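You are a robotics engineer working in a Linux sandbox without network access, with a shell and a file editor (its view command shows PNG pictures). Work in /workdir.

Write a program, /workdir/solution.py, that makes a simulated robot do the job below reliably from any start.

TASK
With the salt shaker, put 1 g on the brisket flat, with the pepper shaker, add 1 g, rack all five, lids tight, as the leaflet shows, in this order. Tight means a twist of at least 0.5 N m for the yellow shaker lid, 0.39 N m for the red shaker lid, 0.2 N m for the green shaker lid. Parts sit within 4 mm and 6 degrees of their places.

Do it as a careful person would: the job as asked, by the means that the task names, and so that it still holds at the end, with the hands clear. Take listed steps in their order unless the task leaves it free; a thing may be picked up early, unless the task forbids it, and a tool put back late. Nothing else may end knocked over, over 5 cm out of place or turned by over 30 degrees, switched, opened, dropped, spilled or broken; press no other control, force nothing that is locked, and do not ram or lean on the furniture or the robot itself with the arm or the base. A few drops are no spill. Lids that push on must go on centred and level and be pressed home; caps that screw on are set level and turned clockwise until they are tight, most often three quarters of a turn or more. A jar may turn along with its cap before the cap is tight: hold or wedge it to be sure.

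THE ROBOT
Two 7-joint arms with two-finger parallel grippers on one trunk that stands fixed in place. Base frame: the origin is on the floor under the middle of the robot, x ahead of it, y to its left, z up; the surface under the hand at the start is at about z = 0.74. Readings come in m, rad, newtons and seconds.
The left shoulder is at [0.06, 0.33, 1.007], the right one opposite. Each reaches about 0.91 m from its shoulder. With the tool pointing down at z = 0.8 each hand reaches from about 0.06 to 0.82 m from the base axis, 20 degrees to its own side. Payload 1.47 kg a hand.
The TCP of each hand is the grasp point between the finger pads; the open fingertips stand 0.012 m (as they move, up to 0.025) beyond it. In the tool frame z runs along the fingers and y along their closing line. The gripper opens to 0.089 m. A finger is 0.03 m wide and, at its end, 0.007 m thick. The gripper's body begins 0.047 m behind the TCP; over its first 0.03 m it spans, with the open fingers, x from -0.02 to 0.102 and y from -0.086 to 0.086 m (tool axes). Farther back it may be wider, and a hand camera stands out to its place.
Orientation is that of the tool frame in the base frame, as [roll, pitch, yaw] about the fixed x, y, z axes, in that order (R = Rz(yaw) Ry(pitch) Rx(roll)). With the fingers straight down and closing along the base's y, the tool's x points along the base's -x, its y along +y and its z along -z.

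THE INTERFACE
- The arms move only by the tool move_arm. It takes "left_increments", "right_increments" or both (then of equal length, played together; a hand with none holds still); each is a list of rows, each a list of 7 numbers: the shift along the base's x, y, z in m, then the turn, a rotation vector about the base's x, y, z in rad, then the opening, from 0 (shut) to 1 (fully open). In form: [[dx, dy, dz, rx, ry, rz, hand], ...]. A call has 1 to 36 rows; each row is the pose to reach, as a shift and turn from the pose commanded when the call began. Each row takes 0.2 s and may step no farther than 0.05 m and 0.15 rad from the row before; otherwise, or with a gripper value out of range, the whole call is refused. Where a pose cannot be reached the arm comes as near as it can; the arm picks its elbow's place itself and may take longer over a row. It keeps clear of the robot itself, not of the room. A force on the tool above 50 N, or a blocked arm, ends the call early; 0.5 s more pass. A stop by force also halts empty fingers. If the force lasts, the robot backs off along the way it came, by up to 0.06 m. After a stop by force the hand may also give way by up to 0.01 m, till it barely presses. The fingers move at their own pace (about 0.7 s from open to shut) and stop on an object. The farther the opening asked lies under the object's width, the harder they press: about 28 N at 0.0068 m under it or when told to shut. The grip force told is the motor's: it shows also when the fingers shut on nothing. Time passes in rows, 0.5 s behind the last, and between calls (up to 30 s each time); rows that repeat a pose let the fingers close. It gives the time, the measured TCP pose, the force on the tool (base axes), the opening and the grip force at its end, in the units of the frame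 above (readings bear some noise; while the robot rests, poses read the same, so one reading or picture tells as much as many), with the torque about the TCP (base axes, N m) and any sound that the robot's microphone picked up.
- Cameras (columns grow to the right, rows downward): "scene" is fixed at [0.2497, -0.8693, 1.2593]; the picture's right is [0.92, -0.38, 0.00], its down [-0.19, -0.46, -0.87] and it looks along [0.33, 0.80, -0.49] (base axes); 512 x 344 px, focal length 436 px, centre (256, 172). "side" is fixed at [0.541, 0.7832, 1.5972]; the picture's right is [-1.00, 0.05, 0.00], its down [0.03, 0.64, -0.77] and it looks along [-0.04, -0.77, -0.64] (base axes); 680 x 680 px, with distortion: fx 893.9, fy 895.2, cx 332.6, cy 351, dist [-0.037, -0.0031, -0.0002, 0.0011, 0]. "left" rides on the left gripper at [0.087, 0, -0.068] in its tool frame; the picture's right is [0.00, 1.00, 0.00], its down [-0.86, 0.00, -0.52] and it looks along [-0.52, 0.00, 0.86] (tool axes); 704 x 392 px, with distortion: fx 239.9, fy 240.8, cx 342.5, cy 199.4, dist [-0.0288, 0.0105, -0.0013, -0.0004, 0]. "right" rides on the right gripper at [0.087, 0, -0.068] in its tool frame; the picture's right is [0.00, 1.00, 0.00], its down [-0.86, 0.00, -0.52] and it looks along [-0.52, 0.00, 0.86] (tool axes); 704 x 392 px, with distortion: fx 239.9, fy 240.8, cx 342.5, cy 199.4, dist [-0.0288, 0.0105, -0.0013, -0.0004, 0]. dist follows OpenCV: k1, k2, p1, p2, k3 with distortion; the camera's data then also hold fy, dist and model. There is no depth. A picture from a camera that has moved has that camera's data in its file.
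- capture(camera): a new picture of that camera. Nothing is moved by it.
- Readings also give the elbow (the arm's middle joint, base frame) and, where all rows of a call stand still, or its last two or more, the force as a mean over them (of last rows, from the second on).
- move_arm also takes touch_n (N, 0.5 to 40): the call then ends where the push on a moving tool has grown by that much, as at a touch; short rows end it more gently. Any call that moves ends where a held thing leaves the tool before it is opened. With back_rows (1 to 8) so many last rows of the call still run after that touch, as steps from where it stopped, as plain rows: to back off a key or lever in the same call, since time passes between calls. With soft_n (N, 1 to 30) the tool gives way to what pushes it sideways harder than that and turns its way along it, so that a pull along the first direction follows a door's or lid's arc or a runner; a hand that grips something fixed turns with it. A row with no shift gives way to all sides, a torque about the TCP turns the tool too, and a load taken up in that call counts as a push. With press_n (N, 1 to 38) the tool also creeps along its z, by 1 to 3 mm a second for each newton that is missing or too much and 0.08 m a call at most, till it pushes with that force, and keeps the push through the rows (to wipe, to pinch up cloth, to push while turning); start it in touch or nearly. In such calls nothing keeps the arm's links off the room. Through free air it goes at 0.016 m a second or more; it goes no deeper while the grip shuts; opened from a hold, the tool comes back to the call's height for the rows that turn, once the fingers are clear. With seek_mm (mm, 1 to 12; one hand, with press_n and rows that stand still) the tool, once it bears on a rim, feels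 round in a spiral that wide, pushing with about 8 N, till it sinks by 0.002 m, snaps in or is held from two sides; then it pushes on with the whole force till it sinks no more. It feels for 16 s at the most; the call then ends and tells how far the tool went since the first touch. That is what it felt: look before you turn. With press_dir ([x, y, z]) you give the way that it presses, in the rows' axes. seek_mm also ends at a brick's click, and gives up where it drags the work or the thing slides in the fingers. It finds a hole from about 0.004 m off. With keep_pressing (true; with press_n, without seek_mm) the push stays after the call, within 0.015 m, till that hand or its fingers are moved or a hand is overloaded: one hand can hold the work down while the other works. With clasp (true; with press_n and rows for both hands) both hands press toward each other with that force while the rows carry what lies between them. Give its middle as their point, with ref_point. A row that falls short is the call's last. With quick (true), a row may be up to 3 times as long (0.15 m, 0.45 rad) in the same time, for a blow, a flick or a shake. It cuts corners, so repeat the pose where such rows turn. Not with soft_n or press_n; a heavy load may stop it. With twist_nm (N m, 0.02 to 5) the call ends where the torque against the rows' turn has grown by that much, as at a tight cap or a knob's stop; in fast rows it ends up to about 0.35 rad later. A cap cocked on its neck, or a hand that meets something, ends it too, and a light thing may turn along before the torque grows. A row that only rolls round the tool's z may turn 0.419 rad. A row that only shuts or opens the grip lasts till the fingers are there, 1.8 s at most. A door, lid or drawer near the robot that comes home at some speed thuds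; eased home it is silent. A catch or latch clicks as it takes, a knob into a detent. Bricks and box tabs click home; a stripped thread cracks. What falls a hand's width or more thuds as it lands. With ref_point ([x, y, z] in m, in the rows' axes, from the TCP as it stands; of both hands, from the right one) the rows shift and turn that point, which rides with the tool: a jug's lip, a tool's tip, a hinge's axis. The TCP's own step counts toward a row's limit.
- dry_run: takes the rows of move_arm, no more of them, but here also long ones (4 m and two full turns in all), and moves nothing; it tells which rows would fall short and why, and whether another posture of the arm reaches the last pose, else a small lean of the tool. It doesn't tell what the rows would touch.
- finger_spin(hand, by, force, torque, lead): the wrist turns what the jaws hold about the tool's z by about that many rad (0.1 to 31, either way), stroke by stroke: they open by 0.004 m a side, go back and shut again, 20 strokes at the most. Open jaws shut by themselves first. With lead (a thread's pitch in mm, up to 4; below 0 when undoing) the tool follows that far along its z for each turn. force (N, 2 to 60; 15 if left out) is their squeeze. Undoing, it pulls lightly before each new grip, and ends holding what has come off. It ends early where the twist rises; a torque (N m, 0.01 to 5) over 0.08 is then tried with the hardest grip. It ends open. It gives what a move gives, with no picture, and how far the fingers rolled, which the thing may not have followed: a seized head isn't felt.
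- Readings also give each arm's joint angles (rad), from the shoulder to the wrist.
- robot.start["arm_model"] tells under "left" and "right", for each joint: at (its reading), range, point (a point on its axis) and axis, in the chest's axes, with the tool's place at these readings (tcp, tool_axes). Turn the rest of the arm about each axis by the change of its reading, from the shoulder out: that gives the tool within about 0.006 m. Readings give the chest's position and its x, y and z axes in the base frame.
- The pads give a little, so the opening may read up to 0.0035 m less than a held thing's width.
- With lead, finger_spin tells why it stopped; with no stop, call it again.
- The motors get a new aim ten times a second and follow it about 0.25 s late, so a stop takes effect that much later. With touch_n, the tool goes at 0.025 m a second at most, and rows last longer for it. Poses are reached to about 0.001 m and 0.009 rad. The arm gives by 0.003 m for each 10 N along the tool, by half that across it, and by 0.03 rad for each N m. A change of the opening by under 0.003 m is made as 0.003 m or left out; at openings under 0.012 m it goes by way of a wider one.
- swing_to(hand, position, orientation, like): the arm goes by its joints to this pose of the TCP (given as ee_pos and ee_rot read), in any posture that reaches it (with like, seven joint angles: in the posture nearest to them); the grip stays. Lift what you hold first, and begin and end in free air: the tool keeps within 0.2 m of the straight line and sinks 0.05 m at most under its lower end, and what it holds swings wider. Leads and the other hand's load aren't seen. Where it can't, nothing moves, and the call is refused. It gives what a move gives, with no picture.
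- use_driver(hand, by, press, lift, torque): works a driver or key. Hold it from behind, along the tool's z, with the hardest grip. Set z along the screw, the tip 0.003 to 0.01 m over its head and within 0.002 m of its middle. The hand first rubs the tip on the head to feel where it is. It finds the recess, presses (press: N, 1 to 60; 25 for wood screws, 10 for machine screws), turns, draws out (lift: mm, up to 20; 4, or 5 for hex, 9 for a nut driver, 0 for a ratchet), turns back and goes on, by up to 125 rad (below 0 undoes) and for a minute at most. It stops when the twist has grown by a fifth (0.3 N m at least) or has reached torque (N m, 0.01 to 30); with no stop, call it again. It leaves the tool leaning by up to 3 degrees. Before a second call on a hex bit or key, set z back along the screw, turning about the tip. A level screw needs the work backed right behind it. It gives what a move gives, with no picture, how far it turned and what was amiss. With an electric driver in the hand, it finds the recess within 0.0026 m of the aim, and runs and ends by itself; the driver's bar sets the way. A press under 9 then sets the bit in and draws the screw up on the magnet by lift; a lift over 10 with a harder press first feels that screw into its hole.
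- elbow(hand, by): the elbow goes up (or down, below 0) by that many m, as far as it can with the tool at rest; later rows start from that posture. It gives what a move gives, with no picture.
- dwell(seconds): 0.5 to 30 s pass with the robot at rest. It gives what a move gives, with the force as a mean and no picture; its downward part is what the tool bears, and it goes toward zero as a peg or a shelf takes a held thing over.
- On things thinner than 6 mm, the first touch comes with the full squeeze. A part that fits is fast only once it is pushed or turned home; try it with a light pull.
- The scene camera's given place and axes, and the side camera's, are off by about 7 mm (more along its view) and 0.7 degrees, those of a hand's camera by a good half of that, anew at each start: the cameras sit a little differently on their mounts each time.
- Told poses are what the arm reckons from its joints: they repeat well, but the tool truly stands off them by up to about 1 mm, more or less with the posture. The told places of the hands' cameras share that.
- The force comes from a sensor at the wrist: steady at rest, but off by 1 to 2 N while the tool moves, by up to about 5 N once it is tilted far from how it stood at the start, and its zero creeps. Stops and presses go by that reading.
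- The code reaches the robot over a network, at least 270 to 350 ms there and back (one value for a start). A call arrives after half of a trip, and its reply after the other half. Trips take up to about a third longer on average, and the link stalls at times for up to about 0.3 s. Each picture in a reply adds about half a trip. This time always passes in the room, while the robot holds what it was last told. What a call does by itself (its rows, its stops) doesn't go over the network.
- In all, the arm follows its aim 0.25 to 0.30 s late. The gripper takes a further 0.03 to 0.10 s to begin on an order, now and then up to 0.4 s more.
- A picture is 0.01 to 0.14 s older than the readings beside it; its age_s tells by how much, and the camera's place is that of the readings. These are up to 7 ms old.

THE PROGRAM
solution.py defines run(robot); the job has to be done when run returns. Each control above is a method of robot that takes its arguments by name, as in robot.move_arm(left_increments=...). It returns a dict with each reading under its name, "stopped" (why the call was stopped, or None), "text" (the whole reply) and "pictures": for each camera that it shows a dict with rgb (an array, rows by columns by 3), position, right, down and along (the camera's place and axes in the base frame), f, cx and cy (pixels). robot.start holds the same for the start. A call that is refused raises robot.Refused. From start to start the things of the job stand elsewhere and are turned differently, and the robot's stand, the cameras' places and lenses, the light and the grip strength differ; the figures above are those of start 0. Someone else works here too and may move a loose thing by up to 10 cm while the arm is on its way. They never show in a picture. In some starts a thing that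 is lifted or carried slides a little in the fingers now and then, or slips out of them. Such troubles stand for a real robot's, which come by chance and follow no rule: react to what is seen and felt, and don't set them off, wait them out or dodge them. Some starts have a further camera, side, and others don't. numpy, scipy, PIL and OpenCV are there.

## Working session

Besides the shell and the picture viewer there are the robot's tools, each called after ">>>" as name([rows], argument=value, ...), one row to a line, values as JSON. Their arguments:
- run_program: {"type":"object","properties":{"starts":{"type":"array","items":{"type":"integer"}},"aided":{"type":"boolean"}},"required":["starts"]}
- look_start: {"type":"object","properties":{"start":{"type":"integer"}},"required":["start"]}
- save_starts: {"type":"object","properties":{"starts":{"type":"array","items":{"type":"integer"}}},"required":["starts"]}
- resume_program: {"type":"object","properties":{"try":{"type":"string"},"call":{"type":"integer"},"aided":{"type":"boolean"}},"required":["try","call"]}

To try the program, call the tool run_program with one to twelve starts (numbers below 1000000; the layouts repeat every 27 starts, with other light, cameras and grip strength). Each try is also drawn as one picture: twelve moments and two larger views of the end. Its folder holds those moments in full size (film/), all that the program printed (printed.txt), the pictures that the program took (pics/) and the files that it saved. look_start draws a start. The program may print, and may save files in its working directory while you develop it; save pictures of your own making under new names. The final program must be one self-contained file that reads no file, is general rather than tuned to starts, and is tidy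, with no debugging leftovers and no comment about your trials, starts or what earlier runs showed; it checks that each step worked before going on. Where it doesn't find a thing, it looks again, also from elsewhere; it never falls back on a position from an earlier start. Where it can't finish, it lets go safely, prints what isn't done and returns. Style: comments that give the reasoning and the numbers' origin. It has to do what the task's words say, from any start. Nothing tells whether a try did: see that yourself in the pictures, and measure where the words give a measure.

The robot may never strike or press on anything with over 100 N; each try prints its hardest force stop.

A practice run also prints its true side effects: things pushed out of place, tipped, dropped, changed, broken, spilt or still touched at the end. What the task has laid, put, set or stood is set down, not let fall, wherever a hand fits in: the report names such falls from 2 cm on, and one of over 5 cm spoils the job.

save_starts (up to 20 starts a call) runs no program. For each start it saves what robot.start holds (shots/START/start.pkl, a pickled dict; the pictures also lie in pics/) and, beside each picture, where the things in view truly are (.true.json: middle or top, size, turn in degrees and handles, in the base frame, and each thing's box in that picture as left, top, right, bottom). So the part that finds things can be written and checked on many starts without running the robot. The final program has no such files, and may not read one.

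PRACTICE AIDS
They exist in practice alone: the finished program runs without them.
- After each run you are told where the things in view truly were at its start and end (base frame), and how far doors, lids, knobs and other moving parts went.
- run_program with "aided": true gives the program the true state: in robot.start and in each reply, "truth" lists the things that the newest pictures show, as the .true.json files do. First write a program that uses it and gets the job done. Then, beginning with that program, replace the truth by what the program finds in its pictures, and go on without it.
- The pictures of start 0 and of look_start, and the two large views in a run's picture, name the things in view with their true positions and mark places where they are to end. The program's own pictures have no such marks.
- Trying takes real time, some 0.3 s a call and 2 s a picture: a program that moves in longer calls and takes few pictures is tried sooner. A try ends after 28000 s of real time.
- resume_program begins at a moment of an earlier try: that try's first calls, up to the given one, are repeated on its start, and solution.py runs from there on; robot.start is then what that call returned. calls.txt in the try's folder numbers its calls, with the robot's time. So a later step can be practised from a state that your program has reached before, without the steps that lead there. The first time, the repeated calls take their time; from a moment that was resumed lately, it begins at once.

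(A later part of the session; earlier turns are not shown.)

```bash
cd /workdir && cat src/p0_head.py && cat dev/m_dose5.py && cat dev/wrap.py && cat dev/ed.py
```

```text
"""Season the brisket with salt and pepper, then rack and cap the five shakers.

The leaflet's order is kept: three jars into the rings of their colours, their
lids screwed on, two tins into their rings, their lids pressed on.  Everything
is found with the hand cameras.  Lengths are in m and in the base frame unless
said otherwise; a pose is a pair (TCP position, matrix of the tool's axes).
"""
from dataclasses import dataclass, replace
from functools import lru_cache, partial
from itertools import combinations, product

import cv2
import numpy as np
from scipy import ndimage
from scipy.optimize import least_squares, linear_sum_assignment
from scipy.signal import fftconvolve
from scipy.spatial.transform import Rotation

HANDS = ("left", "right")
UP = np.array([0.0, 0.0, 1.0])
LEVEL = np.array([1.0, 1.0, 0.0])
DEG = np.pi / 180
BENCH = 0.74

# Things go by their colour.  The sizes below are measured on the things themselves.
JARS = ("green", "red", "yellow")
TINS = ("black", "white")
COLOURS = JARS + TINS
SPICE = {"green": "thyme", "red": "paprika", "yellow": "garlic", "black": "pepper", "white": "salt"}
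MEAT_TOP = BENCH + 0.04
CADDY_FLOOR = BENCH + 0.012
CADDY_HALF = np.array([0.112, 0.075])
RING_TOP = BENCH + 0.034
RING_WALL = 0.004
RING_PLACES = {"yellow": (-0.074, 0.036), "red": (0.0, 0.036), "green": (0.074, 0.036),
               "white": (-0.040, -0.036), "black": (0.040, -0.036)}
# Height, radius of the body, radius of the top face: (for a jar, for a tin).
SIZES = {"shaker": ((0.100, 0.023, 0.0214), (0.095, 0.026, 0.0242)),
         "lid": ((0.017, 0.024, 0.0238), (0.017, 0.027, 0.0268)),
         "ring": ((0.022, 0.028, 0.028), (0.022, 0.031, 0.031))}
# How far a lid that is home stands above its shaker's sieve.
LID_CROWN = 0.0035


@dataclass(eq=False)
class Thing:
    """A shaker, a lid or one of the caddy's rings: a cylinder, known by the middle of its top."""
    kind: str
    colour: str
    top: np.ndarray = None
    stood: np.ndarray = None  # its top when it was last picked up
    placed: bool = False  # a shaker in its ring, a lid on its shaker
    held: bool = False
    lying: float = None  # of a shaker that has fallen over: the azimuth that its sieve faces

    def __post_init__(self):
        self.height, self.radius, self.face_radius = SIZES[self.kind][self.colour in TINS]
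        self.name = f"{SPICE[self.colour] if self.kind == 'shaker' else self.colour} {self.kind}"

    @property
    def faint(self):
        """Black against the dark caddy shows too poor an outline to be searched for."""
        return self.colour == "black" and (self.kind == "ring" or self.kind == "lid" and self.placed)

    @property
    def axis(self):
        return UP if self.lying is None else heading(self.lying)

    def gap(self, points):
        """How far these points are from it; below 0 inside."""
        above = (points - self.top) @ self.axis
        return solid_gap(length(points - self.top - above[..., None] * self.axis) - self.radius,
                         np.maximum(above, -self.height - above))


class Trouble(Exception):
    """A step did not work; the message says what was seen or felt."""


def turn(rotvec):
    return Rotation.from_rotvec(rotvec).as_matrix()


def rotvec_of(matrix):
    return Rotation.from_matrix(matrix).as_rotvec()


def length(v):
    return np.linalg.norm(v, axis=-1)


def unit(v):
    return v / np.maximum(length(v)[..., None], 1e-12)


def heading(azimuth):
    return np.array([np.cos(azimuth), np.sin(azimuth), 0.0])


def azimuth_of(v):
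    return np.arctan2(v[..., 1], v[..., 0])


def wrap(angle):
    return (angle + np.pi) % (2 * np.pi) - np.pi


def at_height(point, z):
    return np.array([point[0], point[1], z])


def solid_gap(beside, beyond):
    """Distance to a prism, from the distances to its wall and to its end."""
    return np.hypot(np.maximum(beside, 0), np.maximum(beyond, 0)) + np.minimum(np.maximum(beside, beyond), 0)


def posed(points, pose):
    """Points of the tool frame in the base frame."""
    return pose[0] + points @ pose[1].T


def spokes(count, axis=UP):
    """Unit vectors evenly spread round an axis."""
    first = unit(np.cross([0.0, 1.0, 0.0] if abs(axis[1]) < 0.9 else UP, axis))
    angles = np.arange(count)[:, None] * 2 * np.pi / count
    return np.cos(angles) * first + np.sin(angles) * np.cross(axis, first)


def cylinder_points(top, radius, height, axis=UP):
    return np.concatenate([top - depth * axis + radius * spokes(12, axis)
                           for depth in np.linspace(0, height, 2 + int(height / 0.02))])


def box_points(low, high, step):
    """Points on the faces of a box."""
    axes = [np.linspace(a, b, int(np.ceil((b - a) / step)) + 1) for a, b in zip(low, high)]
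    grid = np.stack(np.meshgrid(*axes, indexing="ij"), -1).reshape(-1, 3)
    return grid[(np.isclose(grid, low) | np.isclose(grid, high)).any(1)]


def ring_top(caddy, colour):
    """Middle of a ring's mouth for a caddy at (x, y, yaw)."""
    along, across = RING_PLACES[colour]
    return at_height(caddy, RING_TOP) + along * heading(caddy[2]) + across * heading(caddy[2] + np.pi / 2)


# ---------------------------------------------------------------- the hand's shape

FULL_OPEN = 0.0888
PAD_HALF = 0.015
# Palm, body, camera and the bracket opposite, as (low corner, high corner) in the tool frame.
BODY_BOXES = [((-0.020, -0.055, -0.077), (0.065, 0.055, -0.047)),
              ((-0.038, -0.055, -0.150), (0.038, 0.055, -0.070)),
              ((0.065, -0.030, -0.090), (0.105, 0.030, -0.047)),
              ((-0.062, -0.025, -0.120), (-0.030, 0.025, -0.080))]


def fingertip(width):
    """How far the tips stand beyond the TCP: they swing on 55 mm links (12 mm open, 25 mm shut)."""
    return np.sqrt(0.055 ** 2 - (width / 2 - 0.009) ** 2) - 0.030


def finger_boxes(width):
    """Boxes round the finger on the +y side, from its tip up to its links."""
    tip, face = fingertip(width), width / 2
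    return [((-PAD_HALF, face, tip - 0.020), (PAD_HALF, face + 0.008, tip)),
            ((-PAD_HALF, face, tip - 0.036), (PAD_HALF, face + 0.013, tip - 0.020)),
            ((-PAD_HALF, face, tip - 0.048), (PAD_HALF, face + 0.024, tip - 0.036)),
            ((-PAD_HALF, face, tip - 0.060), (PAD_HALF, face + 0.034, tip - 0.048)),
            ((-PAD_HALF, 0.030, -0.100), (PAD_HALF, face + 0.042, tip - 0.060))]


@lru_cache(maxsize=None)
def hand_points(width):
    """Points all over the hand and the wrist, in the tool frame."""
    fingers = [box_points(low, high, 0.012) * (1, side, 1)
               for (low, high), side in product(finger_boxes(width), (1, -1))]
    body = [box_points(low, high, 0.018) for low, high in BODY_BOXES]
    return np.concatenate(fingers + body + [cylinder_points(-0.15 * UP, 0.05, 0.15)])


def tool_axes(azimuth, lean):
    """The tool pointing down and leaned towards an azimuth, with its camera on that side."""
    c, s, lc, ls = np.cos(azimuth), np.sin(azimuth), np.cos(lean), np.sin(lean)
    return np.array([[lc * c, s, ls * c], [lc * s, -c, ls * s], [ls, 0.0, -lc]])


def up_in_tool(lean):
    return np.array([np.sin(lean), 0.0, -np.cos(lean)])


def shifted(pose, shift):
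    return pose[0] + shift, pose[1]


def spun(pose, point, rotvec):
    """A pose turned about a point."""
    return point + turn(rotvec) @ (pose[0] - point), turn(rotvec) @ pose[1]


def between(start, end, step, twist):
    """Poses on the straight way from `start` (left out) to `end`, at most a step and a twist apart."""
    shift, rotvec = end[0] - start[0], rotvec_of(end[1] @ start[1].T)
    shares = np.linspace(0, 1, int(max(length(shift) / step, length(rotvec) / twist)) + 2)[1:, None]
    return list(zip(start[0] + shares * shift, turn(shares * rotvec) @ start[1]))


def along(path, step, twist):
    return [pose for start, end in zip(path, path[1:]) for pose in between(start, end, step, twist)]


_SALT = [(0.682, -0.221), (0.728, -0.114), (0.693, -0.052), (0.677, -0.083), (0.677, -0.163), (0.698, -0.11)]
_PEPPER = [(0.699, -0.162), (0.694, -0.107), (0.661, -0.199), (0.69, -0.164), (0.691, -0.169), (0.69, -0.114)]
def _main(job):
    job.survey([arm.view(job.scene.mounts[arm.hand], job.robot.start) for arm in job.arms])
    sc, pl, robot = job.scene, job.planner, job.robot
    T0 = _time.time()
    near = lambda l: min(length(sc.caddy[:2] - p) for p in l)
    colour = "white" if near(_SALT) < near(_PEPPER) else "black"
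    tin = sc.things["shaker", colour]; arm = job.arms[1]
    _log("DOSE colour", colour)
    def ready():
        if not pl.side_hold(tin, tin.top):
            job.shift(tin, [s for s in pl.free_spots(tin, tin.top)[:30] if pl.side_hold(tin, s)])
    def weigh(n):
        ready()
        hold = job.reach_for(tin, lambda: pl.side_hold(tin, tin.top))
        low = arm.aim; out = []
        def mean():
            return robot.dwell(seconds=1.5)[arm.hand + "_mean force"][2]
        for k in range(n):
            arm.play([(low, 0.06), (low, 0.0)] + [(shifted(low, 0.005 * UP), 0.0)] * 4)
            f1 = mean()
            arm.grip(0.06)
            out.append(mean() - f1)
        _log("DOSE weights", np.round(out, 3).tolist(), "median", round(np.median(out), 4), "wall", int(_time.time() - T0))
        job.leave(arm)
    def closeups():
        for k, (lean, dx, dz) in enumerate([(31, -0.015, 0.15), (0, 0.045, 0.105)]):
            axes = tool_axes(0.0, lean * DEG)
            pose = (sc.meat + (dx, 0, dz) - axes @ np.array([0.087, 0, -0.068]), axes)
            if not k:
                job.travel(arm, (at_height(pose[0], 0.97), axes))
            else:
                arm.move([shifted(pose, 0.04 * UP)])
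            arm.move([pose], FULL_OPEN); arm.move([pose]); arm.view(sc.mounts[arm.hand]); _log("DOSE closeup", _PICS[0])
            arm.move([shifted(arm.pose, (0.04 if not k else 0.15) * UP)])
    def shake(n):
        ready()
        job.take(tin, lambda: pl.side_hold(tin, tin.top)); place = tin.stood
        plans = pl.seasonings(arm, tin, arm.grasp, arm.lean, arm.pose)
        path, poses = next((plan for plan in plans if arm.can_follow(plan[0] + plan[1][::3])), (None, None))
        arm.move(path)
        for _ in range(n):
            arm.way_out = poses[::-1]
            arm.play([(pose, 0.0) for pose in poses + poses[-1:]])
            job.leave(arm)
        _log("DOSE shaken", n, "wall", int(_time.time() - T0))
        job.set_down(arm, [place] + pl.free_spots(tin, place))
    job.attempt(partial(weigh, 20), None)
    closeups()
    for n in (1, 3, 14) if colour == "white" else (1, 6, 25):
        job.attempt(partial(shake, n), None); closeups()
    job.attempt(partial(weigh, 28), None)


# ================================================================ development wrapper
import time as _time, traceback as _tb
_LOG = open("log.txt", "w")
_N = [0, 0.0]
_SAID = []
_print = print
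def print(*a, **k):
    if "file" not in k:
        _SAID.append(a[0]); _log("PRINT", *a)
    _print(*a, **k)
_LAST, _PICS = [{}], [0]
def _log(*a):
    print(*a, file=_LOG, flush=True)
def _r(v, n=1, k=1e3):
    return str(np.round(np.asarray(v, float) * k, n).tolist()).replace(" ", "")
def _truth_tops(reply):
    out = {}
    for t in reply.get("truth") or []:
        n = t["name"]
        for c in COLOURS:
            key = ("shaker", c) if n == SPICE[c] + " shaker" else ("lid", c) if n == c + " shaker lid" else None
            if key:
                h = SIZES[key[0]][c in TINS][0]
                out[key] = (np.array(t["centre"]) + [0, 0, h / 2], t.get("tilt", 0), t.get("yaw"))
        if n == "spice caddy":
            for c in COLOURS:
                out["ring", c] = (ring_top(np.array([*t["centre"][:2], t["yaw"] * DEG]), c), 0, t["yaw"])
    return out
class _Proxy:
    def __init__(self, robot):
        self._robot, self.start, self.Refused = robot, robot.start, robot.Refused
    def __getattr__(self, name):
        f = getattr(self._robot, name)
        def call(**kw):
            _N[0] += 1
            if _N[1] > 2200 or max([_SAID.count(m) for m in _SAID], default=0) > 3:
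                raise KeyboardInterrupt
            hand = kw.get("hand") or kw.get("camera") or ("left" if "left_increments" in kw else "right" if "right_increments" in kw else _N[2] if len(_N) > 2 else "right")
            _N[2:] = [hand]
            try:
                r = f(**kw)
            except self.Refused as e:
                _log(f"  {_N[0]} {name} {hand} REFUSED {e}")
                raise
            if name == "dry_run":
                if "would fall short" in r["text"]:
                    _log(f"  {_N[0]} dry_run {hand}", r["text"][:300].replace("\n", " | "))
                return r
            if name == "capture":
                _LAST[:] = [r]
                _PICS[0] += 1
                _log(f"  {_N[0]} capture {hand} #{_PICS[0]}")
                return r
            _N[1] = r["time"]
            extra = [l for l in r["text"].split("\n") if not l.startswith(("left_", "right_", "chest", "time", "truth", "stopped")) and "joints allow" not in l]
            opt = {k: v for k, v in kw.items() if k in ("touch_n", "quick", "twist_nm", "press_n", "soft_n", "seek_mm")}
            rows = len(kw.get(hand + "_increments", []))
            _log(f"  {_N[0]} {name[:4]} {hand[0]} n{rows} t{r['time']:.1f} p{_r(r[hand + '_ee_pos'])} F{_r(r[hand + '_ft_force'], 1, 1)} M{_r(r[hand + '_moment'], 2, 1)} w{r[hand + '_gripper_width'] * 1e3:.1f}",
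                 opt or "", (r["stopped"] or "")[:200], [e[:160] for e in extra] if name != "capture" and extra else "",
                 "q" + _r(r[hand + "_joint angles"], 2, 1) if name == "swing_to" else "")
            return r
        return call
def _trace(cls, name):
    raw = cls.__dict__[name]
    f = raw.__func__ if isinstance(raw, staticmethod) else raw
    def show(a):
        return (a.name if isinstance(a, Thing) else a.hand if isinstance(a, Arm) else a if isinstance(a, str) else f"{a:.3f}" if isinstance(a, float) else
                f"Hold({a.arm.hand} lean {a.lean / DEG:.0f} az {a.azimuth / DEG:.0f} ret {a.retreat} cost {a.cost:.2f})" if isinstance(a, Hold) else
                "(" + ",".join(map(show, a)) + ")" if isinstance(a, tuple) else "None" if a is None else str(a) if isinstance(a, bool) else "_")
    def g(*a, **k):
        t0 = _time.process_time()
        if cls is Job:
            _log(f"> {name}", *[show(x) for x in a if not isinstance(x, Job)], f"t{_N[1]:.0f}")
        try:
            r = f(*a, **k)
        except Trouble as e:
            if not hasattr(e, "logged"):
                e.logged = _log(f"! {name}: {e}")
            raise
        if r is not None or cls is not Job:
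            _log(f"< {name}", show(r), f"cpu {_time.process_time() - t0:.1f}")
        return r
    setattr(cls, name, staticmethod(g) if isinstance(raw, staticmethod) else g)
for _n in _TRACED:
    _trace(Job, _n)
for _n in ("transfer", "placing", "side_hold", "screwing", "lying_hold"):
    _trace(Planner, _n)
import json as _json
_STATE = open("state.txt", "w")
def _state(job, arm):
    sc = job.scene
    L = lambda v: None if v is None else np.asarray(v).tolist()
    print(_json.dumps({"n": _PICS[0] + 1, "hand": arm.hand, "pose": [L(arm.pose[0]), L(arm.pose[1])], "width": arm.width, "gains": L(arm.gains),
                       "load": arm.load and [arm.load.kind, arm.load.colour], "grasp": L(arm.grasp), "lean": arm.lean,
                       "things": [[t.kind, t.colour, L(t.top), t.placed, t.held, t.lying] for t in sc.things.values()],
                       "mounts": {h: L(v) for h, v in sc.mounts.items()}, "caddy": L(sc.caddy), "meat": L(sc.meat)}), file=_STATE, flush=True)
_view, _JOB = Arm.view, []
def _view2(self, mount, reply=None):
    if reply is None:
        _state(_JOB[0], self)
    v = _view(self, mount, reply)
    if reply is None:
        print(_json.dumps({"truth": _PICS[0], "T": [[*k, v[0].tolist(), v[1]] for k, v in _truth_tops(_LAST[0]).items()]}), file=_STATE, flush=True)
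    return v
Arm.view = _view2
_look = Job.look
def _look2(self, arm):
    t0 = _time.process_time()
    g0 = arm.grasp if arm.load else None
    seen, moved = _look(self, arm)
    T = _truth_tops(_LAST[0])
    def one(t):
        k = (t.kind, t.colour)
        return f"{t.colour[:2]}.{t.kind[0]}" + (_r(t.top - T[k][0], 0).replace(".0", "") + (f"tilt{T[k][1]}" if T[k][1] else "") if k in T else "")
    _log("  look", "MOVED" if moved else "", " ".join(one(t) for t in seen), ("| load " + one(arm.load) + " dgrasp" + _r(arm.grasp - g0)) if arm.load else "", f"cpu {_time.process_time() - t0:.1f}")
    return seen, moved
Job.look = _look2
_take_in = Scene.take_in
def _take_in2(self, views, **k):
    t0 = _time.process_time()
    m = _take_in(self, views, **k)
    _log("  take_in missing", m, f"cpu {_time.process_time() - t0:.1f}", {t.name: _r(t.top, 0) for t in self.parts()}, "lying", {t.name: round(t.lying / DEG) for t in self.parts() if t.lying is not None}, globals().get("DBG"), "caddy", self.caddy, "meat", self.meat, "mounts", {h: _r(v) for h, v in self.mounts.items()})
    return m
Scene.take_in = _take_in2
def run(robot):
    job = Job(_Proxy(robot))
    _JOB.append(job)
    try:
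        _main(job)
    except KeyboardInterrupt:
        print("ABORTED")
    except Exception:
        _log(_tb.format_exc())
        print("CRASH", _tb.format_exc()[-150:])
    _log("END t", _N[1])
def sub(p,old,new,count=1):
    p='/workdir/src/'+{'0':'p0_head','1':'p1_vision','2':'p2_scene','3':'p3_arm','4':'p4_plan','5':'p5_job'}[str(p)]+'.py'
    s=open(p).read(); assert s.count(old)>=1,('missing',old[:60]); assert count!=1 or s.count(old)==1,('many',old[:60])
    open(p,'w').write(s.replace(old,new))
def cut(p,a,b,new):
    p='/workdir/src/'+{'0':'p0_head','1':'p1_vision','2':'p2_scene','3':'p3_arm','4':'p4_plan','5':'p5_job'}[str(p)]+'.py'
    s=open(p).read(); assert s.count(a)==1,('a',s.count(a),a); i=s.index(a); j=s.index(b,i) if b else len(s)
    open(p,'w').write(s[:i]+new+s[j:])
```

```bash
cd /workdir && cat src/p1_vision.py
```

```text
# ---------------------------------------------------------------- pictures

# Each picture is balanced so that the bench takes this colour; that removes the
# camera's cast and exposure.
WOOD = np.array([175.0, 130.0, 82.0])
# Channel mixes that are high on a thing and low on wood and on the caddy.  They are
# linear, so blur does not shift their edges.
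MIX = {"red": (1.0, -1.0, 0.0), "green": (-1.0, 1.0, 0.0), "yellow": (0.0, 1.0, -1.0),
       "white": (-0.65, 0.0, 1.0), "black": (-0.7, 0.0, 0.0), "light": (0.3, 0.3, 0.3)}


def shade_of(rgb, light=1.0):
    """Name of each balanced colour: one of COLOURS, or "" for wood and the rest.

    A sheen adds to all channels alike, so hues go by the channels' differences.
    """
    r, g, b = np.moveaxis(np.asarray(rgb, float), -1, 0)
    warm, ochre = r - g, g - b
    grey = (np.abs(warm) < 6 + 0.12 * r) & (ochre < 6 + 0.17 * r)
    return np.select([(warm < -2 - 0.08 * g) & (ochre > 3), (warm > 12 + 0.22 * r) & (ochre < 0.45 * warm),
                      (ochre > 1.6 * warm) & (ochre > 10 + 0.25 * r), grey & (r < 0.75 * light * WOOD[0]), grey],
                     ["green", "red", "yellow", "black", "white"], "")


class View:
    """One picture of a hand camera, with the geometry to go between pixels and space."""

    def __init__(self, picture, hand, pose, width, mount, usual_gains):
        self.hand = hand
        self.told_place = np.array(picture["position"], float)
        self.told_axes = Rotation.from_matrix(
            np.column_stack([picture[k] for k in ("right", "down", "along")])).as_matrix()
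        self.focal = np.array([picture["f"], picture.get("fy", picture["f"])])
        self.middle = np.array([picture["cx"], picture["cy"]])
        self.dist = np.array(picture.get("dist", np.zeros(5)), float)
        self.mount(mount)
        raw = picture["rgb"].astype(np.float32)
        self.clear = np.zeros(raw.shape[:2], np.uint8)
        self.clear[3:-12, 3:-3] = 1  # the palm shows along the lower border
        for (low, high), side in product(finger_boxes(width)[:4], (1, -1)):
            self.hide(self.clear, posed(box_points(low, high, 1.0) * (1, side, 1), pose), 6)
        self.gains = self._wood_gains(raw, usual_gains)
        self.rgb = raw * np.float32(self.gains)

    def mount(self, error):
        """Allow for the camera's seat on its mount: a shift and a turn in its own axes."""
        self.place = self.told_place + self.told_axes @ error[:3]
        self.axes = self.told_axes @ turn(error[3:])
        self.top_views = {}

    def _wood_gains(self, raw, usual):
        sample = raw[::4, ::4][self.clear[::4, ::4] > 0] + 1.0
        r, g, b = sample.T
        brown = (r > 70) & (r < 250) & (g > 0.58 * r) & (g < 0.92 * r) & (b > 0.42 * g) & (b < 0.80 * g)
        if brown.mean() < 0.12 and usual is not None:
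            return usual
        return WOOD / np.median(sample[brown] if brown.any() else sample, axis=0)

    def pixels(self, points):
        local = (points - self.place) @ self.axes
        depth = np.maximum(local[..., 2], 1e-3)
        x, y = local[..., 0] / depth, local[..., 1] / depth
        k1, k2, p1, p2, k3 = self.dist
        r2 = np.minimum(x * x + y * y, 4.0)
        radial = 1 + r2 * (k1 + r2 * (k2 + r2 * k3))
        bent = np.stack([x * radial + 2 * p1 * x * y + p2 * (r2 + 2 * x * x),
                         y * radial + p1 * (r2 + 2 * y * y) + 2 * p2 * x * y], -1)
        return np.clip(bent * self.focal + self.middle, -9999, 9999)

    def hide(self, mask, points, border):
        """Strike a convex body, and a border of so many pixels, from a mask."""
        if np.min((points - self.place) @ self.axes[:, 2]) > 0.005:
            hull = cv2.convexHull(self.pixels(points).astype(np.int32))
            cv2.fillConvexPoly(mask, hull, 0)
            cv2.polylines(mask, [hull], True, 0, 2 * border)

    def clear_above(self, z, things):
        """Mask of what is hidden neither by the fingers nor by the things' parts above height z."""
        mask = self.clear.copy()
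        for thing in things:
            points = cylinder_points(thing.top, thing.radius, thing.height, thing.axis)
            if points[:, 2].max() > z + 0.005:
                self.hide(mask, np.maximum(points, (-np.inf, -np.inf, z)), 3)
        return mask

    @staticmethod
    def sample(image, pixels):
        """Values of an image at a row or grid of pixels; 0 outside the picture."""
        grid = np.float32(pixels if pixels.ndim == 3 else pixels[None])
        values = cv2.remap(image, grid[..., 0], grid[..., 1], cv2.INTER_LINEAR)
        return values if pixels.ndim == 3 else values[0]

    def top_view(self, z):
        """The picture laid onto the level plane at height z."""
        if z not in self.top_views:
            self.top_views[z] = self.sample(self.rgb, self.pixels(FINE.at(z)))
        return self.top_views[z]

    def colours(self, points, mask):
        """Balanced colours at those of the points that the mask leaves in view."""
        pixels = self.pixels(points)
        return self.sample(self.rgb, pixels)[self.sample(mask, pixels) > 0]

    def edges(self, points, outward, axis, mixes, reach):
        """Look across an outline, `reach` pixels to both sides, for where its colour ends.

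        Gives the edge pixels, the outline's normals, and which points had an edge.
        """
        start = self.pixels(points)
        normal = unit((self.pixels(points + 1e-3 * np.cross(axis, outward)) - start)[:, ::-1] * (1, -1))
        normal *= np.sign(np.sum(normal * (self.pixels(points + 1e-3 * outward) - start), 1))[:, None]
        steps = np.arange(-reach - 2.0, reach + 2.01, 0.25)
        profile = np.sum(self.sample(self.rgb, start[:, None] + steps[:, None] * normal[:, None])
                         * mixes[:, None], -1)
        fall = -4 * ndimage.gaussian_filter1d(profile, 3.0, axis=1, order=1, mode="nearest")[:, 7:-7]
        steps = steps[7:-7]
        best = np.clip(np.argmax(fall * np.exp(-0.25 * (steps / reach) ** 2), 1), 1, len(steps) - 2)
        before, peak, after = (fall[np.arange(len(best)), best + k] for k in (-1, 0, 1))
        bend = np.minimum(before - 2 * peak + after, -1e-6)
        offset = steps[best] + 0.25 * np.clip(0.5 * (before - after) / bend, -2, 2)
        # 2.5 grey levels a pixel is above the wood's grain and the camera's noise.
        return start + offset[:, None] * normal, normal, (peak > 2.5) & (np.abs(offset) < reach)


def outline_of(view, thing, top, axis):
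    """The edges of a thing that show cleanly: offsets from its top, their outward sense, their mixes."""
    outward = spokes(48, axis)
    offsets = thing.face_radius * outward
    mixes = np.tile(MIX["white" if thing.kind == "shaker" else thing.colour], (len(outward), 1))
    towards = view.place - top
    near = outward @ towards > thing.radius
    wall_shows = (length(view.pixels(top + offsets - thing.height * axis) - view.pixels(top + offsets))
                  * np.abs(outward @ unit(towards - axis * (towards @ axis)))) > 2.5
    keep = np.ones(len(outward), bool)
    if thing.kind == "ring":
        # No wall shows outside the rim's far half, nor inside its near half.  The black
        # ring's rim is as grey as the caddy, so there the edges to its darker walls serve.
        inner = ~near if thing.colour == "black" else near
        offsets[inner] -= RING_WALL * outward[inner]
        outward[inner] *= -1
        if thing.colour == "black":
            mixes[:] = MIX["light"]
    elif thing.kind == "lid" and thing.colour == "black":
        offsets[near] -= thing.height * axis  # top and wall look alike, so take the foot
    elif thing.kind == "lid":
        mixes[near] = MIX["light"]  # the wall is darker than the top
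        keep = ~near | wall_shows
    return offsets[keep], outward[keep], mixes[keep]


def fit_top(view, thing, guess, mask, axis=UP, freedom=np.eye(3)[:2], reaches=(5.0, 3.0, 2.0)):
    """Move a thing's outline onto the edges in a picture, along the rows of `freedom`.

    Gives its top, the share of the visible outline that lies on an edge, and the visible share.
    """
    top = np.array(guess, float)
    for reach in reaches:
        offsets, outward, mixes = outline_of(view, thing, top, axis)
        if len(offsets) < 12:
            return top, 0.0, 0.0
        edge, normal, found = view.edges(top + offsets, outward, axis, mixes, reach)
        visible = view.sample(mask, view.pixels(top + offsets)) > 0
        found &= visible
        if found.sum() < 8:
            return top, 0.0, visible.mean()

        def misfit(middle):
            return np.sum((view.pixels(middle + offsets) - edge) * normal, 1)[found]

        # Reweighted least squares in mm: stray edges lose their say as the tolerance narrows.
        # Blur and shade swell or shrink a whole outline by up to a pixel; that is the last unknown.
        error, step = misfit(top), np.zeros(len(freedom) + 1)
        slope = np.column_stack([misfit(top + 1e-3 * way) - error for way in freedom] + [np.ones(len(error))])
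        for tolerance in reach / np.array([1.2, 2.0, 3.0, 4.0]):
            weight = 1 / (1 + ((error + slope @ step) / tolerance) ** 2) ** 2
            step = -np.linalg.solve(slope.T @ (slope * weight[:, None]) + np.diag([0.02] * len(freedom) + [4.0]),
                                    slope.T @ (error * weight))
        top = top + 1e-3 * step[:-1] @ freedom
    # An edge counts within a pixel or 0.6 mm, whichever is more.
    tolerance = max(1.0, 0.0006 * view.focal[0] / length(top - view.place))
    return top, np.sum(np.abs(misfit(top) + np.clip(step[-1], -1, 1)) < tolerance) / visible.sum(), visible.mean()


LABEL = (0.028, 0.060)  # a label reaches from and to so far under its shaker's top
DISC = np.concatenate([spokes(int(6 + 40 * k)) * k for k in np.linspace(0.1, 0.85, 7)])


def face_fits(view, thing, top, mask):
    """Is there the plain coloured face of a lid, the rim of a ring, or a pale sieve with its holes?"""
    if thing.kind == "ring":
        rim = view.colours(top + (thing.radius - RING_WALL / 2) * spokes(36), mask)
        floor = view.colours(top + 0.6 * thing.radius * DISC, mask)
        if len(rim) < 12 or len(floor) < 30:
            return False
        return thing.colour == "black" or (
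            np.mean(shade_of(rim, 0.6) == thing.colour) > 0.4
            and np.median(rim @ MIX[thing.colour]) > np.percentile(floor @ MIX[thing.colour], 25) + 6)
    colours = view.colours(top + thing.face_radius * DISC, mask)
    around = view.colours(top + 1.5 * thing.radius * spokes(24), mask)
    if len(colours) < 60 or len(around) < 6:
        return False
    bright = colours.mean(1)
    jumps = np.percentile(np.abs(np.diff(bright)), 85)
    if thing.kind == "lid":
        # A sheen changes slowly across a lid; a sieve's holes make sudden dark spots.
        # Black and white are told apart against the bench, which shares the lid's light.
        shades = shade_of(colours, np.percentile(around[:, 0], 75) / WOOD[0])
        wanted = TINS if thing.placed and thing.colour in TINS else thing.colour
        return np.mean(np.isin(shades, wanted)) > 0.8 and jumps < 0.07 * (np.median(bright) + 60)
    # A tin's sieve is bare metal and may mirror the dark hand.
    plate = shade_of(np.median(colours[bright >= np.median(bright)], axis=0))
    return plate in TINS and jumps > 0.09 * np.median(bright)


class Grid:
    """A level raster over the bench."""

    def __init__(self, step):
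        self.low, self.step = np.array([0.24, -0.70]), step
        axes = [np.arange(a, b, step) for a, b in zip(self.low, (1.06, 0.56))]
        self.xy = np.stack(np.meshgrid(*axes, indexing="ij"), -1)

    def at(self, z):
        return np.dstack([self.xy, np.full(self.xy.shape[:2], z)])

    def cells(self, points):
        index = np.rint((points[..., :2] - self.low) / self.step).astype(int)
        index = np.clip(index, 0, np.array(self.xy.shape[:2]) - 1)
        return index[..., 0], index[..., 1]


FINE = Grid(0.0025)


def round_spots(image, radius, count):
    """Places in a top view where a patch of high values ends in a circle of this radius."""
    gx, gy = np.gradient(cv2.GaussianBlur(image, (0, 0), 0.7))
    slope = (gx + 1j * gy) / (np.hypot(gx, gy) + 4.0)  # its direction counts, its steepness hardly
    half = int(radius / FINE.step) + 3
    dx, dy = np.mgrid[-half:half + 1, -half:half + 1]
    band = np.exp(-0.5 * (np.hypot(dx, dy) - radius / FINE.step) ** 2)
    circle = band / band.sum() * np.exp(-1j * np.arctan2(dy, dx))
    score = fftconvolve(np.complex64(slope), np.complex64(circle), "same").real.copy()
    peaks = np.argwhere((score == cv2.dilate(score, np.ones((9, 9), np.uint8))) & (score > 0.2))
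    return FINE.xy[tuple(peaks[np.argsort(-score[tuple(peaks.T)])[:count]].T)]


class Sighting:
    """The middle of a thing's top as a ray of the camera, which can be traced anew for a better mount."""

    def __init__(self, view, top, quality):
        self.hand, self.told_place, self.told_axes = view.hand, view.told_place, view.told_axes
        self.top, self.quality = top, quality
        self.ray = (top - view.place) @ view.axes
        # Half a pixel on the level plane, and the steadiness of the told camera place.
        self.doubt = 0.0001 + 0.5 * (self.ray @ self.ray) / (view.focal[0] * (view.place[2] - top[2]))


def traced(seen, mounts):
    """Where the rays of these sightings meet the heights of their things."""
    error = np.array([mounts[s.hand] for s in seen])
    axes = np.array([s.told_axes for s in seen])
    place = np.array([s.told_place for s in seen]) + np.einsum("nij,nj->ni", axes, error[:, :3])
    ray = np.einsum("nij,njk,nk->ni", axes, turn(error[:, 3:]), np.array([s.ray for s in seen]))
    return place + ray * ((np.array([s.top[2] for s in seen]) - place[:, 2]) / ray[:, 2])[:, None]


def sighting_at(view, thing, guess, mask, expected=False):
    """The thing within about 4 mm of this place, if both its outline and its face are there.

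    Where it is expected, a clean outline will do: the hand's shadow changes the face's colour.
    """
    reach = np.clip(0.004 * view.focal[0] / length(guess - view.place), 5.0, 10.0)
    top, match, visible = fit_top(view, thing, guess, mask, reaches=(reach, 3.0, 2.0))
    if match > 0.68 and visible > 0.55 and (expected and match > 0.8 or face_fits(view, thing, top, mask)):
        return Sighting(view, top, match * visible)
    return None


def search(view, thing, z):
    """Sightings of whatever looks like this thing, with its top at height z, in a whole picture."""
    sieve = thing.kind == "shaker"
    image = view.top_view(z) @ np.float32(MIX["white" if sieve else thing.colour])
    guesses = [at_height(xy, z) for xy in round_spots(image, thing.face_radius, 10 if sieve else 5)]
    seen = [sighting_at(view, thing, guess, view.clear) for guess in guesses
            if thing.kind == "ring" or face_fits(view, thing, guess, view.clear)]
    return [sighting for sighting in seen if sighting]


def label_votes(view, shaker, mask):
    """How much of each colour a shaker's label shows to this camera, by COLOURS."""
    towards = (view.place - shaker.top) * LEVEL
    if length(towards) < 0.3 * (view.place[2] - shaker.top[2]):
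        return np.zeros(len(COLOURS))
    # All labels cover the band from 40 to 60 mm under the top.
    points = np.array([shaker.top + shaker.radius * way - depth * UP for way in spokes(36)
                       if way @ unit(towards) > 0.6 for depth in np.linspace(0.04, 0.06, 5)])
    shades = shade_of(view.colours(points, mask), 0.6)  # walls get less light than the bench
    return np.array([np.sum(shades == colour) for colour in COLOURS]) / len(points)


def lying_pattern(shaker):
    """Points on and round a shaker that lies with its middle at the origin and its sieve towards +x.

    Gives them with the weights that each lends to the cues: its label's colour, any colour but the wood's.
    """
    half, radius, points, weights = shaker.height / 2, shaker.radius, [], []
    for x, y in product(np.linspace(-1, 1, 14) * (half - 0.004), np.array([-0.65, 0.0, 0.65]) * radius):
        colour = 2.0 if LABEL[0] < half - x < LABEL[1] else -0.5
        if shaker.colour == "red" and half - x > LABEL[0]:
            colour = 0.8  # the paprika is as red as its label
        clear_glass = shaker.colour in JARS and half - x < LABEL[0]
        points += [(x, y, np.sqrt(radius ** 2 - y * y)), (x, np.sign(y) * (radius + 0.009), 0.0) if y else
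                   (np.sign(x) * (half + 0.014), 0.4 * x, 0.0)]
        weights += [(colour, 0.0 if clear_glass else 1.0), (-0.25, -0.5)]
    return np.array(points), np.array(weights) / len(points)


def lying_cues(view, colour):
    """Per pixel: whether it has this label's colour, and how unlike wood it is."""
    rgb = cv2.GaussianBlur(view.rgb, (0, 0), 1.0)
    hue = np.diff(np.log(rgb + 8), axis=-1) - np.diff(np.log(WOOD + 8))
    return np.float32(np.dstack([shade_of(rgb, 0.8) == colour, np.clip(length(hue / (0.09, 0.18)) - 0.6, 0, 1)]))


def holes_at(views, masks, middle, axis):
    """How spotted an upright face is in the pictures that look at it; 0.04 (a plain one) if none does."""
    first = np.cross(UP, axis)
    points = middle + 0.02 * (DISC[:, :1] * first + DISC[:, 1:2] * UP)
    spotted, weights = [0.04], [0.02]
    for view, mask in zip(views, masks):
        bright, facing = view.colours(points, mask).sum(-1), unit(view.place - middle) @ axis
        if facing > 0.35 and len(bright) > 0.8 * len(points):
            spotted.append(np.percentile(np.abs(np.diff(bright)), 85) / (np.median(bright) + 60))
            weights.append(facing ** 2)
    return np.average(spotted, weights=weights)


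def find_lying(views, shaker, others, allowed):
    """The top of a shaker that lies on an allowed part of the bench, and its sieve's azimuth; or None."""
    masks = [np.float32(view.clear_above(BENCH, others) > 0) for view in views]
    cues = [lying_cues(view, shaker.colour) * mask[..., None] for view, mask in zip(views, masks)]
    pattern, weights = lying_pattern(shaker)

    def seen_at(points):
        """The cues at a grid of points, as a mean over the pictures that show them."""
        pixels = [view.pixels(points) for view in views]
        count = sum(View.sample(mask, p) for mask, p in zip(masks, pixels))
        return sum(View.sample(cue, p) for cue, p in zip(cues, pixels)) / (count + 0.5)[..., None]

    def best_of(middle, shifts, azimuths):
        tries = [(middle + (dx, dy, 0), azimuth) for dx, dy, azimuth in product(shifts, shifts, azimuths)]
        points = np.array([place + pattern @ turn(azimuth * UP).T for place, azimuth in tries])
        scores = np.sum(seen_at(points) * weights, (1, 2))
        return scores.max(), *tries[np.argmax(scores)]

    # The label shows from all sides, so patches of its colour tell where to try the whole shape.
    patches = allowed * cv2.GaussianBlur(seen_at(COARSE.at(BENCH + 1.7 * shaker.radius))[..., 0], (0, 0), 2.0)
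    peaks = np.argwhere((patches == cv2.dilate(patches, np.ones((7, 7), np.uint8))) & (patches > 0.2))
    rough = [best_of(at_height(COARSE.xy[tuple(peak)], BENCH + shaker.radius), np.arange(-2, 3) * 0.007,
                     np.arange(24) * 15 * DEG) for peak in peaks[np.argsort(-patches[tuple(peaks.T)])[:5]]]
    score, middle, azimuth = max(rough, key=lambda fit: fit[0] - 0.4 * length(fit[1] - shaker.top),
                                 default=(0.0, None, None))
    DBG.append(score)
    if score < 0.3:
        return None
    ends = []
    for end in (azimuth, azimuth + np.pi):
        place = best_of(middle, np.arange(-4, 5) * 0.007, [end])[1]
        score, place, end = best_of(place, np.arange(-3, 4) * 0.003, end + np.arange(-3, 4) * 4 * DEG)
        top = place + shaker.height / 2 * heading(end)
        ends.append((score + 2 * holes_at(views, masks, top, heading(end)), top, end))
        DBG.append((score, holes_at(views, masks, top, heading(end))))
    return max(ends, key=lambda fit: fit[0])[1:]


DBG = []


def bare_bench(view):
    """Mask of the pixels that surely show the bench: smooth, wood-coloured, and part of a large patch."""
    rgb = cv2.GaussianBlur(view.rgb, (0, 0), 0.8)
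    r, g, b = np.moveaxis(rgb, -1, 0)
    wood = (r > 60) & (g > 0.64 * r) & (g < 0.86 * r) & (b > 0.48 * g) & (b < 0.82 * g) & (view.clear > 0)
    if not wood.any():
        return np.uint8(wood)
    # Polished steel mirrors the wood's colour, but has sharper edges than its grain.
    rough = cv2.morphologyEx(np.log(rgb + 20), cv2.MORPH_GRADIENT, np.ones((3, 3), np.uint8)).max(-1)
    wood = np.uint8(wood & (rough < max(0.085, 2.5 * np.median(rough[wood]))))
    labels, _ = ndimage.label(cv2.erode(wood, cv2.getStructuringElement(cv2.MORPH_ELLIPSE, (5, 5))))
    return np.uint8((labels > 0) & (np.bincount(labels.ravel())[labels] > 2500))


def meat_sighting(view, mask):
    """Middle of the brisket's top, if the picture shows all of it."""
    pixels = view.pixels(FINE.at(MEAT_TOP - 0.005))
    r, g, b = np.moveaxis(cv2.GaussianBlur(view.sample(view.rgb, pixels), (0, 0), 1.5), -1, 0)
    shown = np.pad(view.sample(mask, pixels)[4:-4, 4:-4], 4) > 0
    # Meat is redder than the caddy, and has less ochre in it than the bench and the floor.
    red = (r - g > 28) & (g - b < 0.35 * (r - g))
    # It has half as much green in it as red; the smoker's paint has under a third.
    meaty = cv2.morphologyEx(np.uint8(shown & red & (g > 0.39 * r)), cv2.MORPH_CLOSE, np.ones((5, 5), np.uint8))
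    disc = cv2.getStructuringElement(cv2.MORPH_ELLIPSE, (17, 17))
    labels, count = ndimage.label(cv2.morphologyEx(np.uint8(ndimage.binary_fill_holes(meaty)), cv2.MORPH_OPEN, disc))
    for blob in (labels == k for k in range(1, count + 1)):
        # The flat is about 0.2 by 0.13 m with round corners, and the pan shows all round it.
        if 0.016 < blob.sum() * FINE.step ** 2 < 0.031:
            away = ndimage.distance_transform_edt(~blob) * FINE.step
            if np.mean((shown & ~red)[(away > 0.003) & (away < 0.01)]) > 0.88:
                return at_height(FINE.xy[blob].mean(0), MEAT_TOP)
    return None
```

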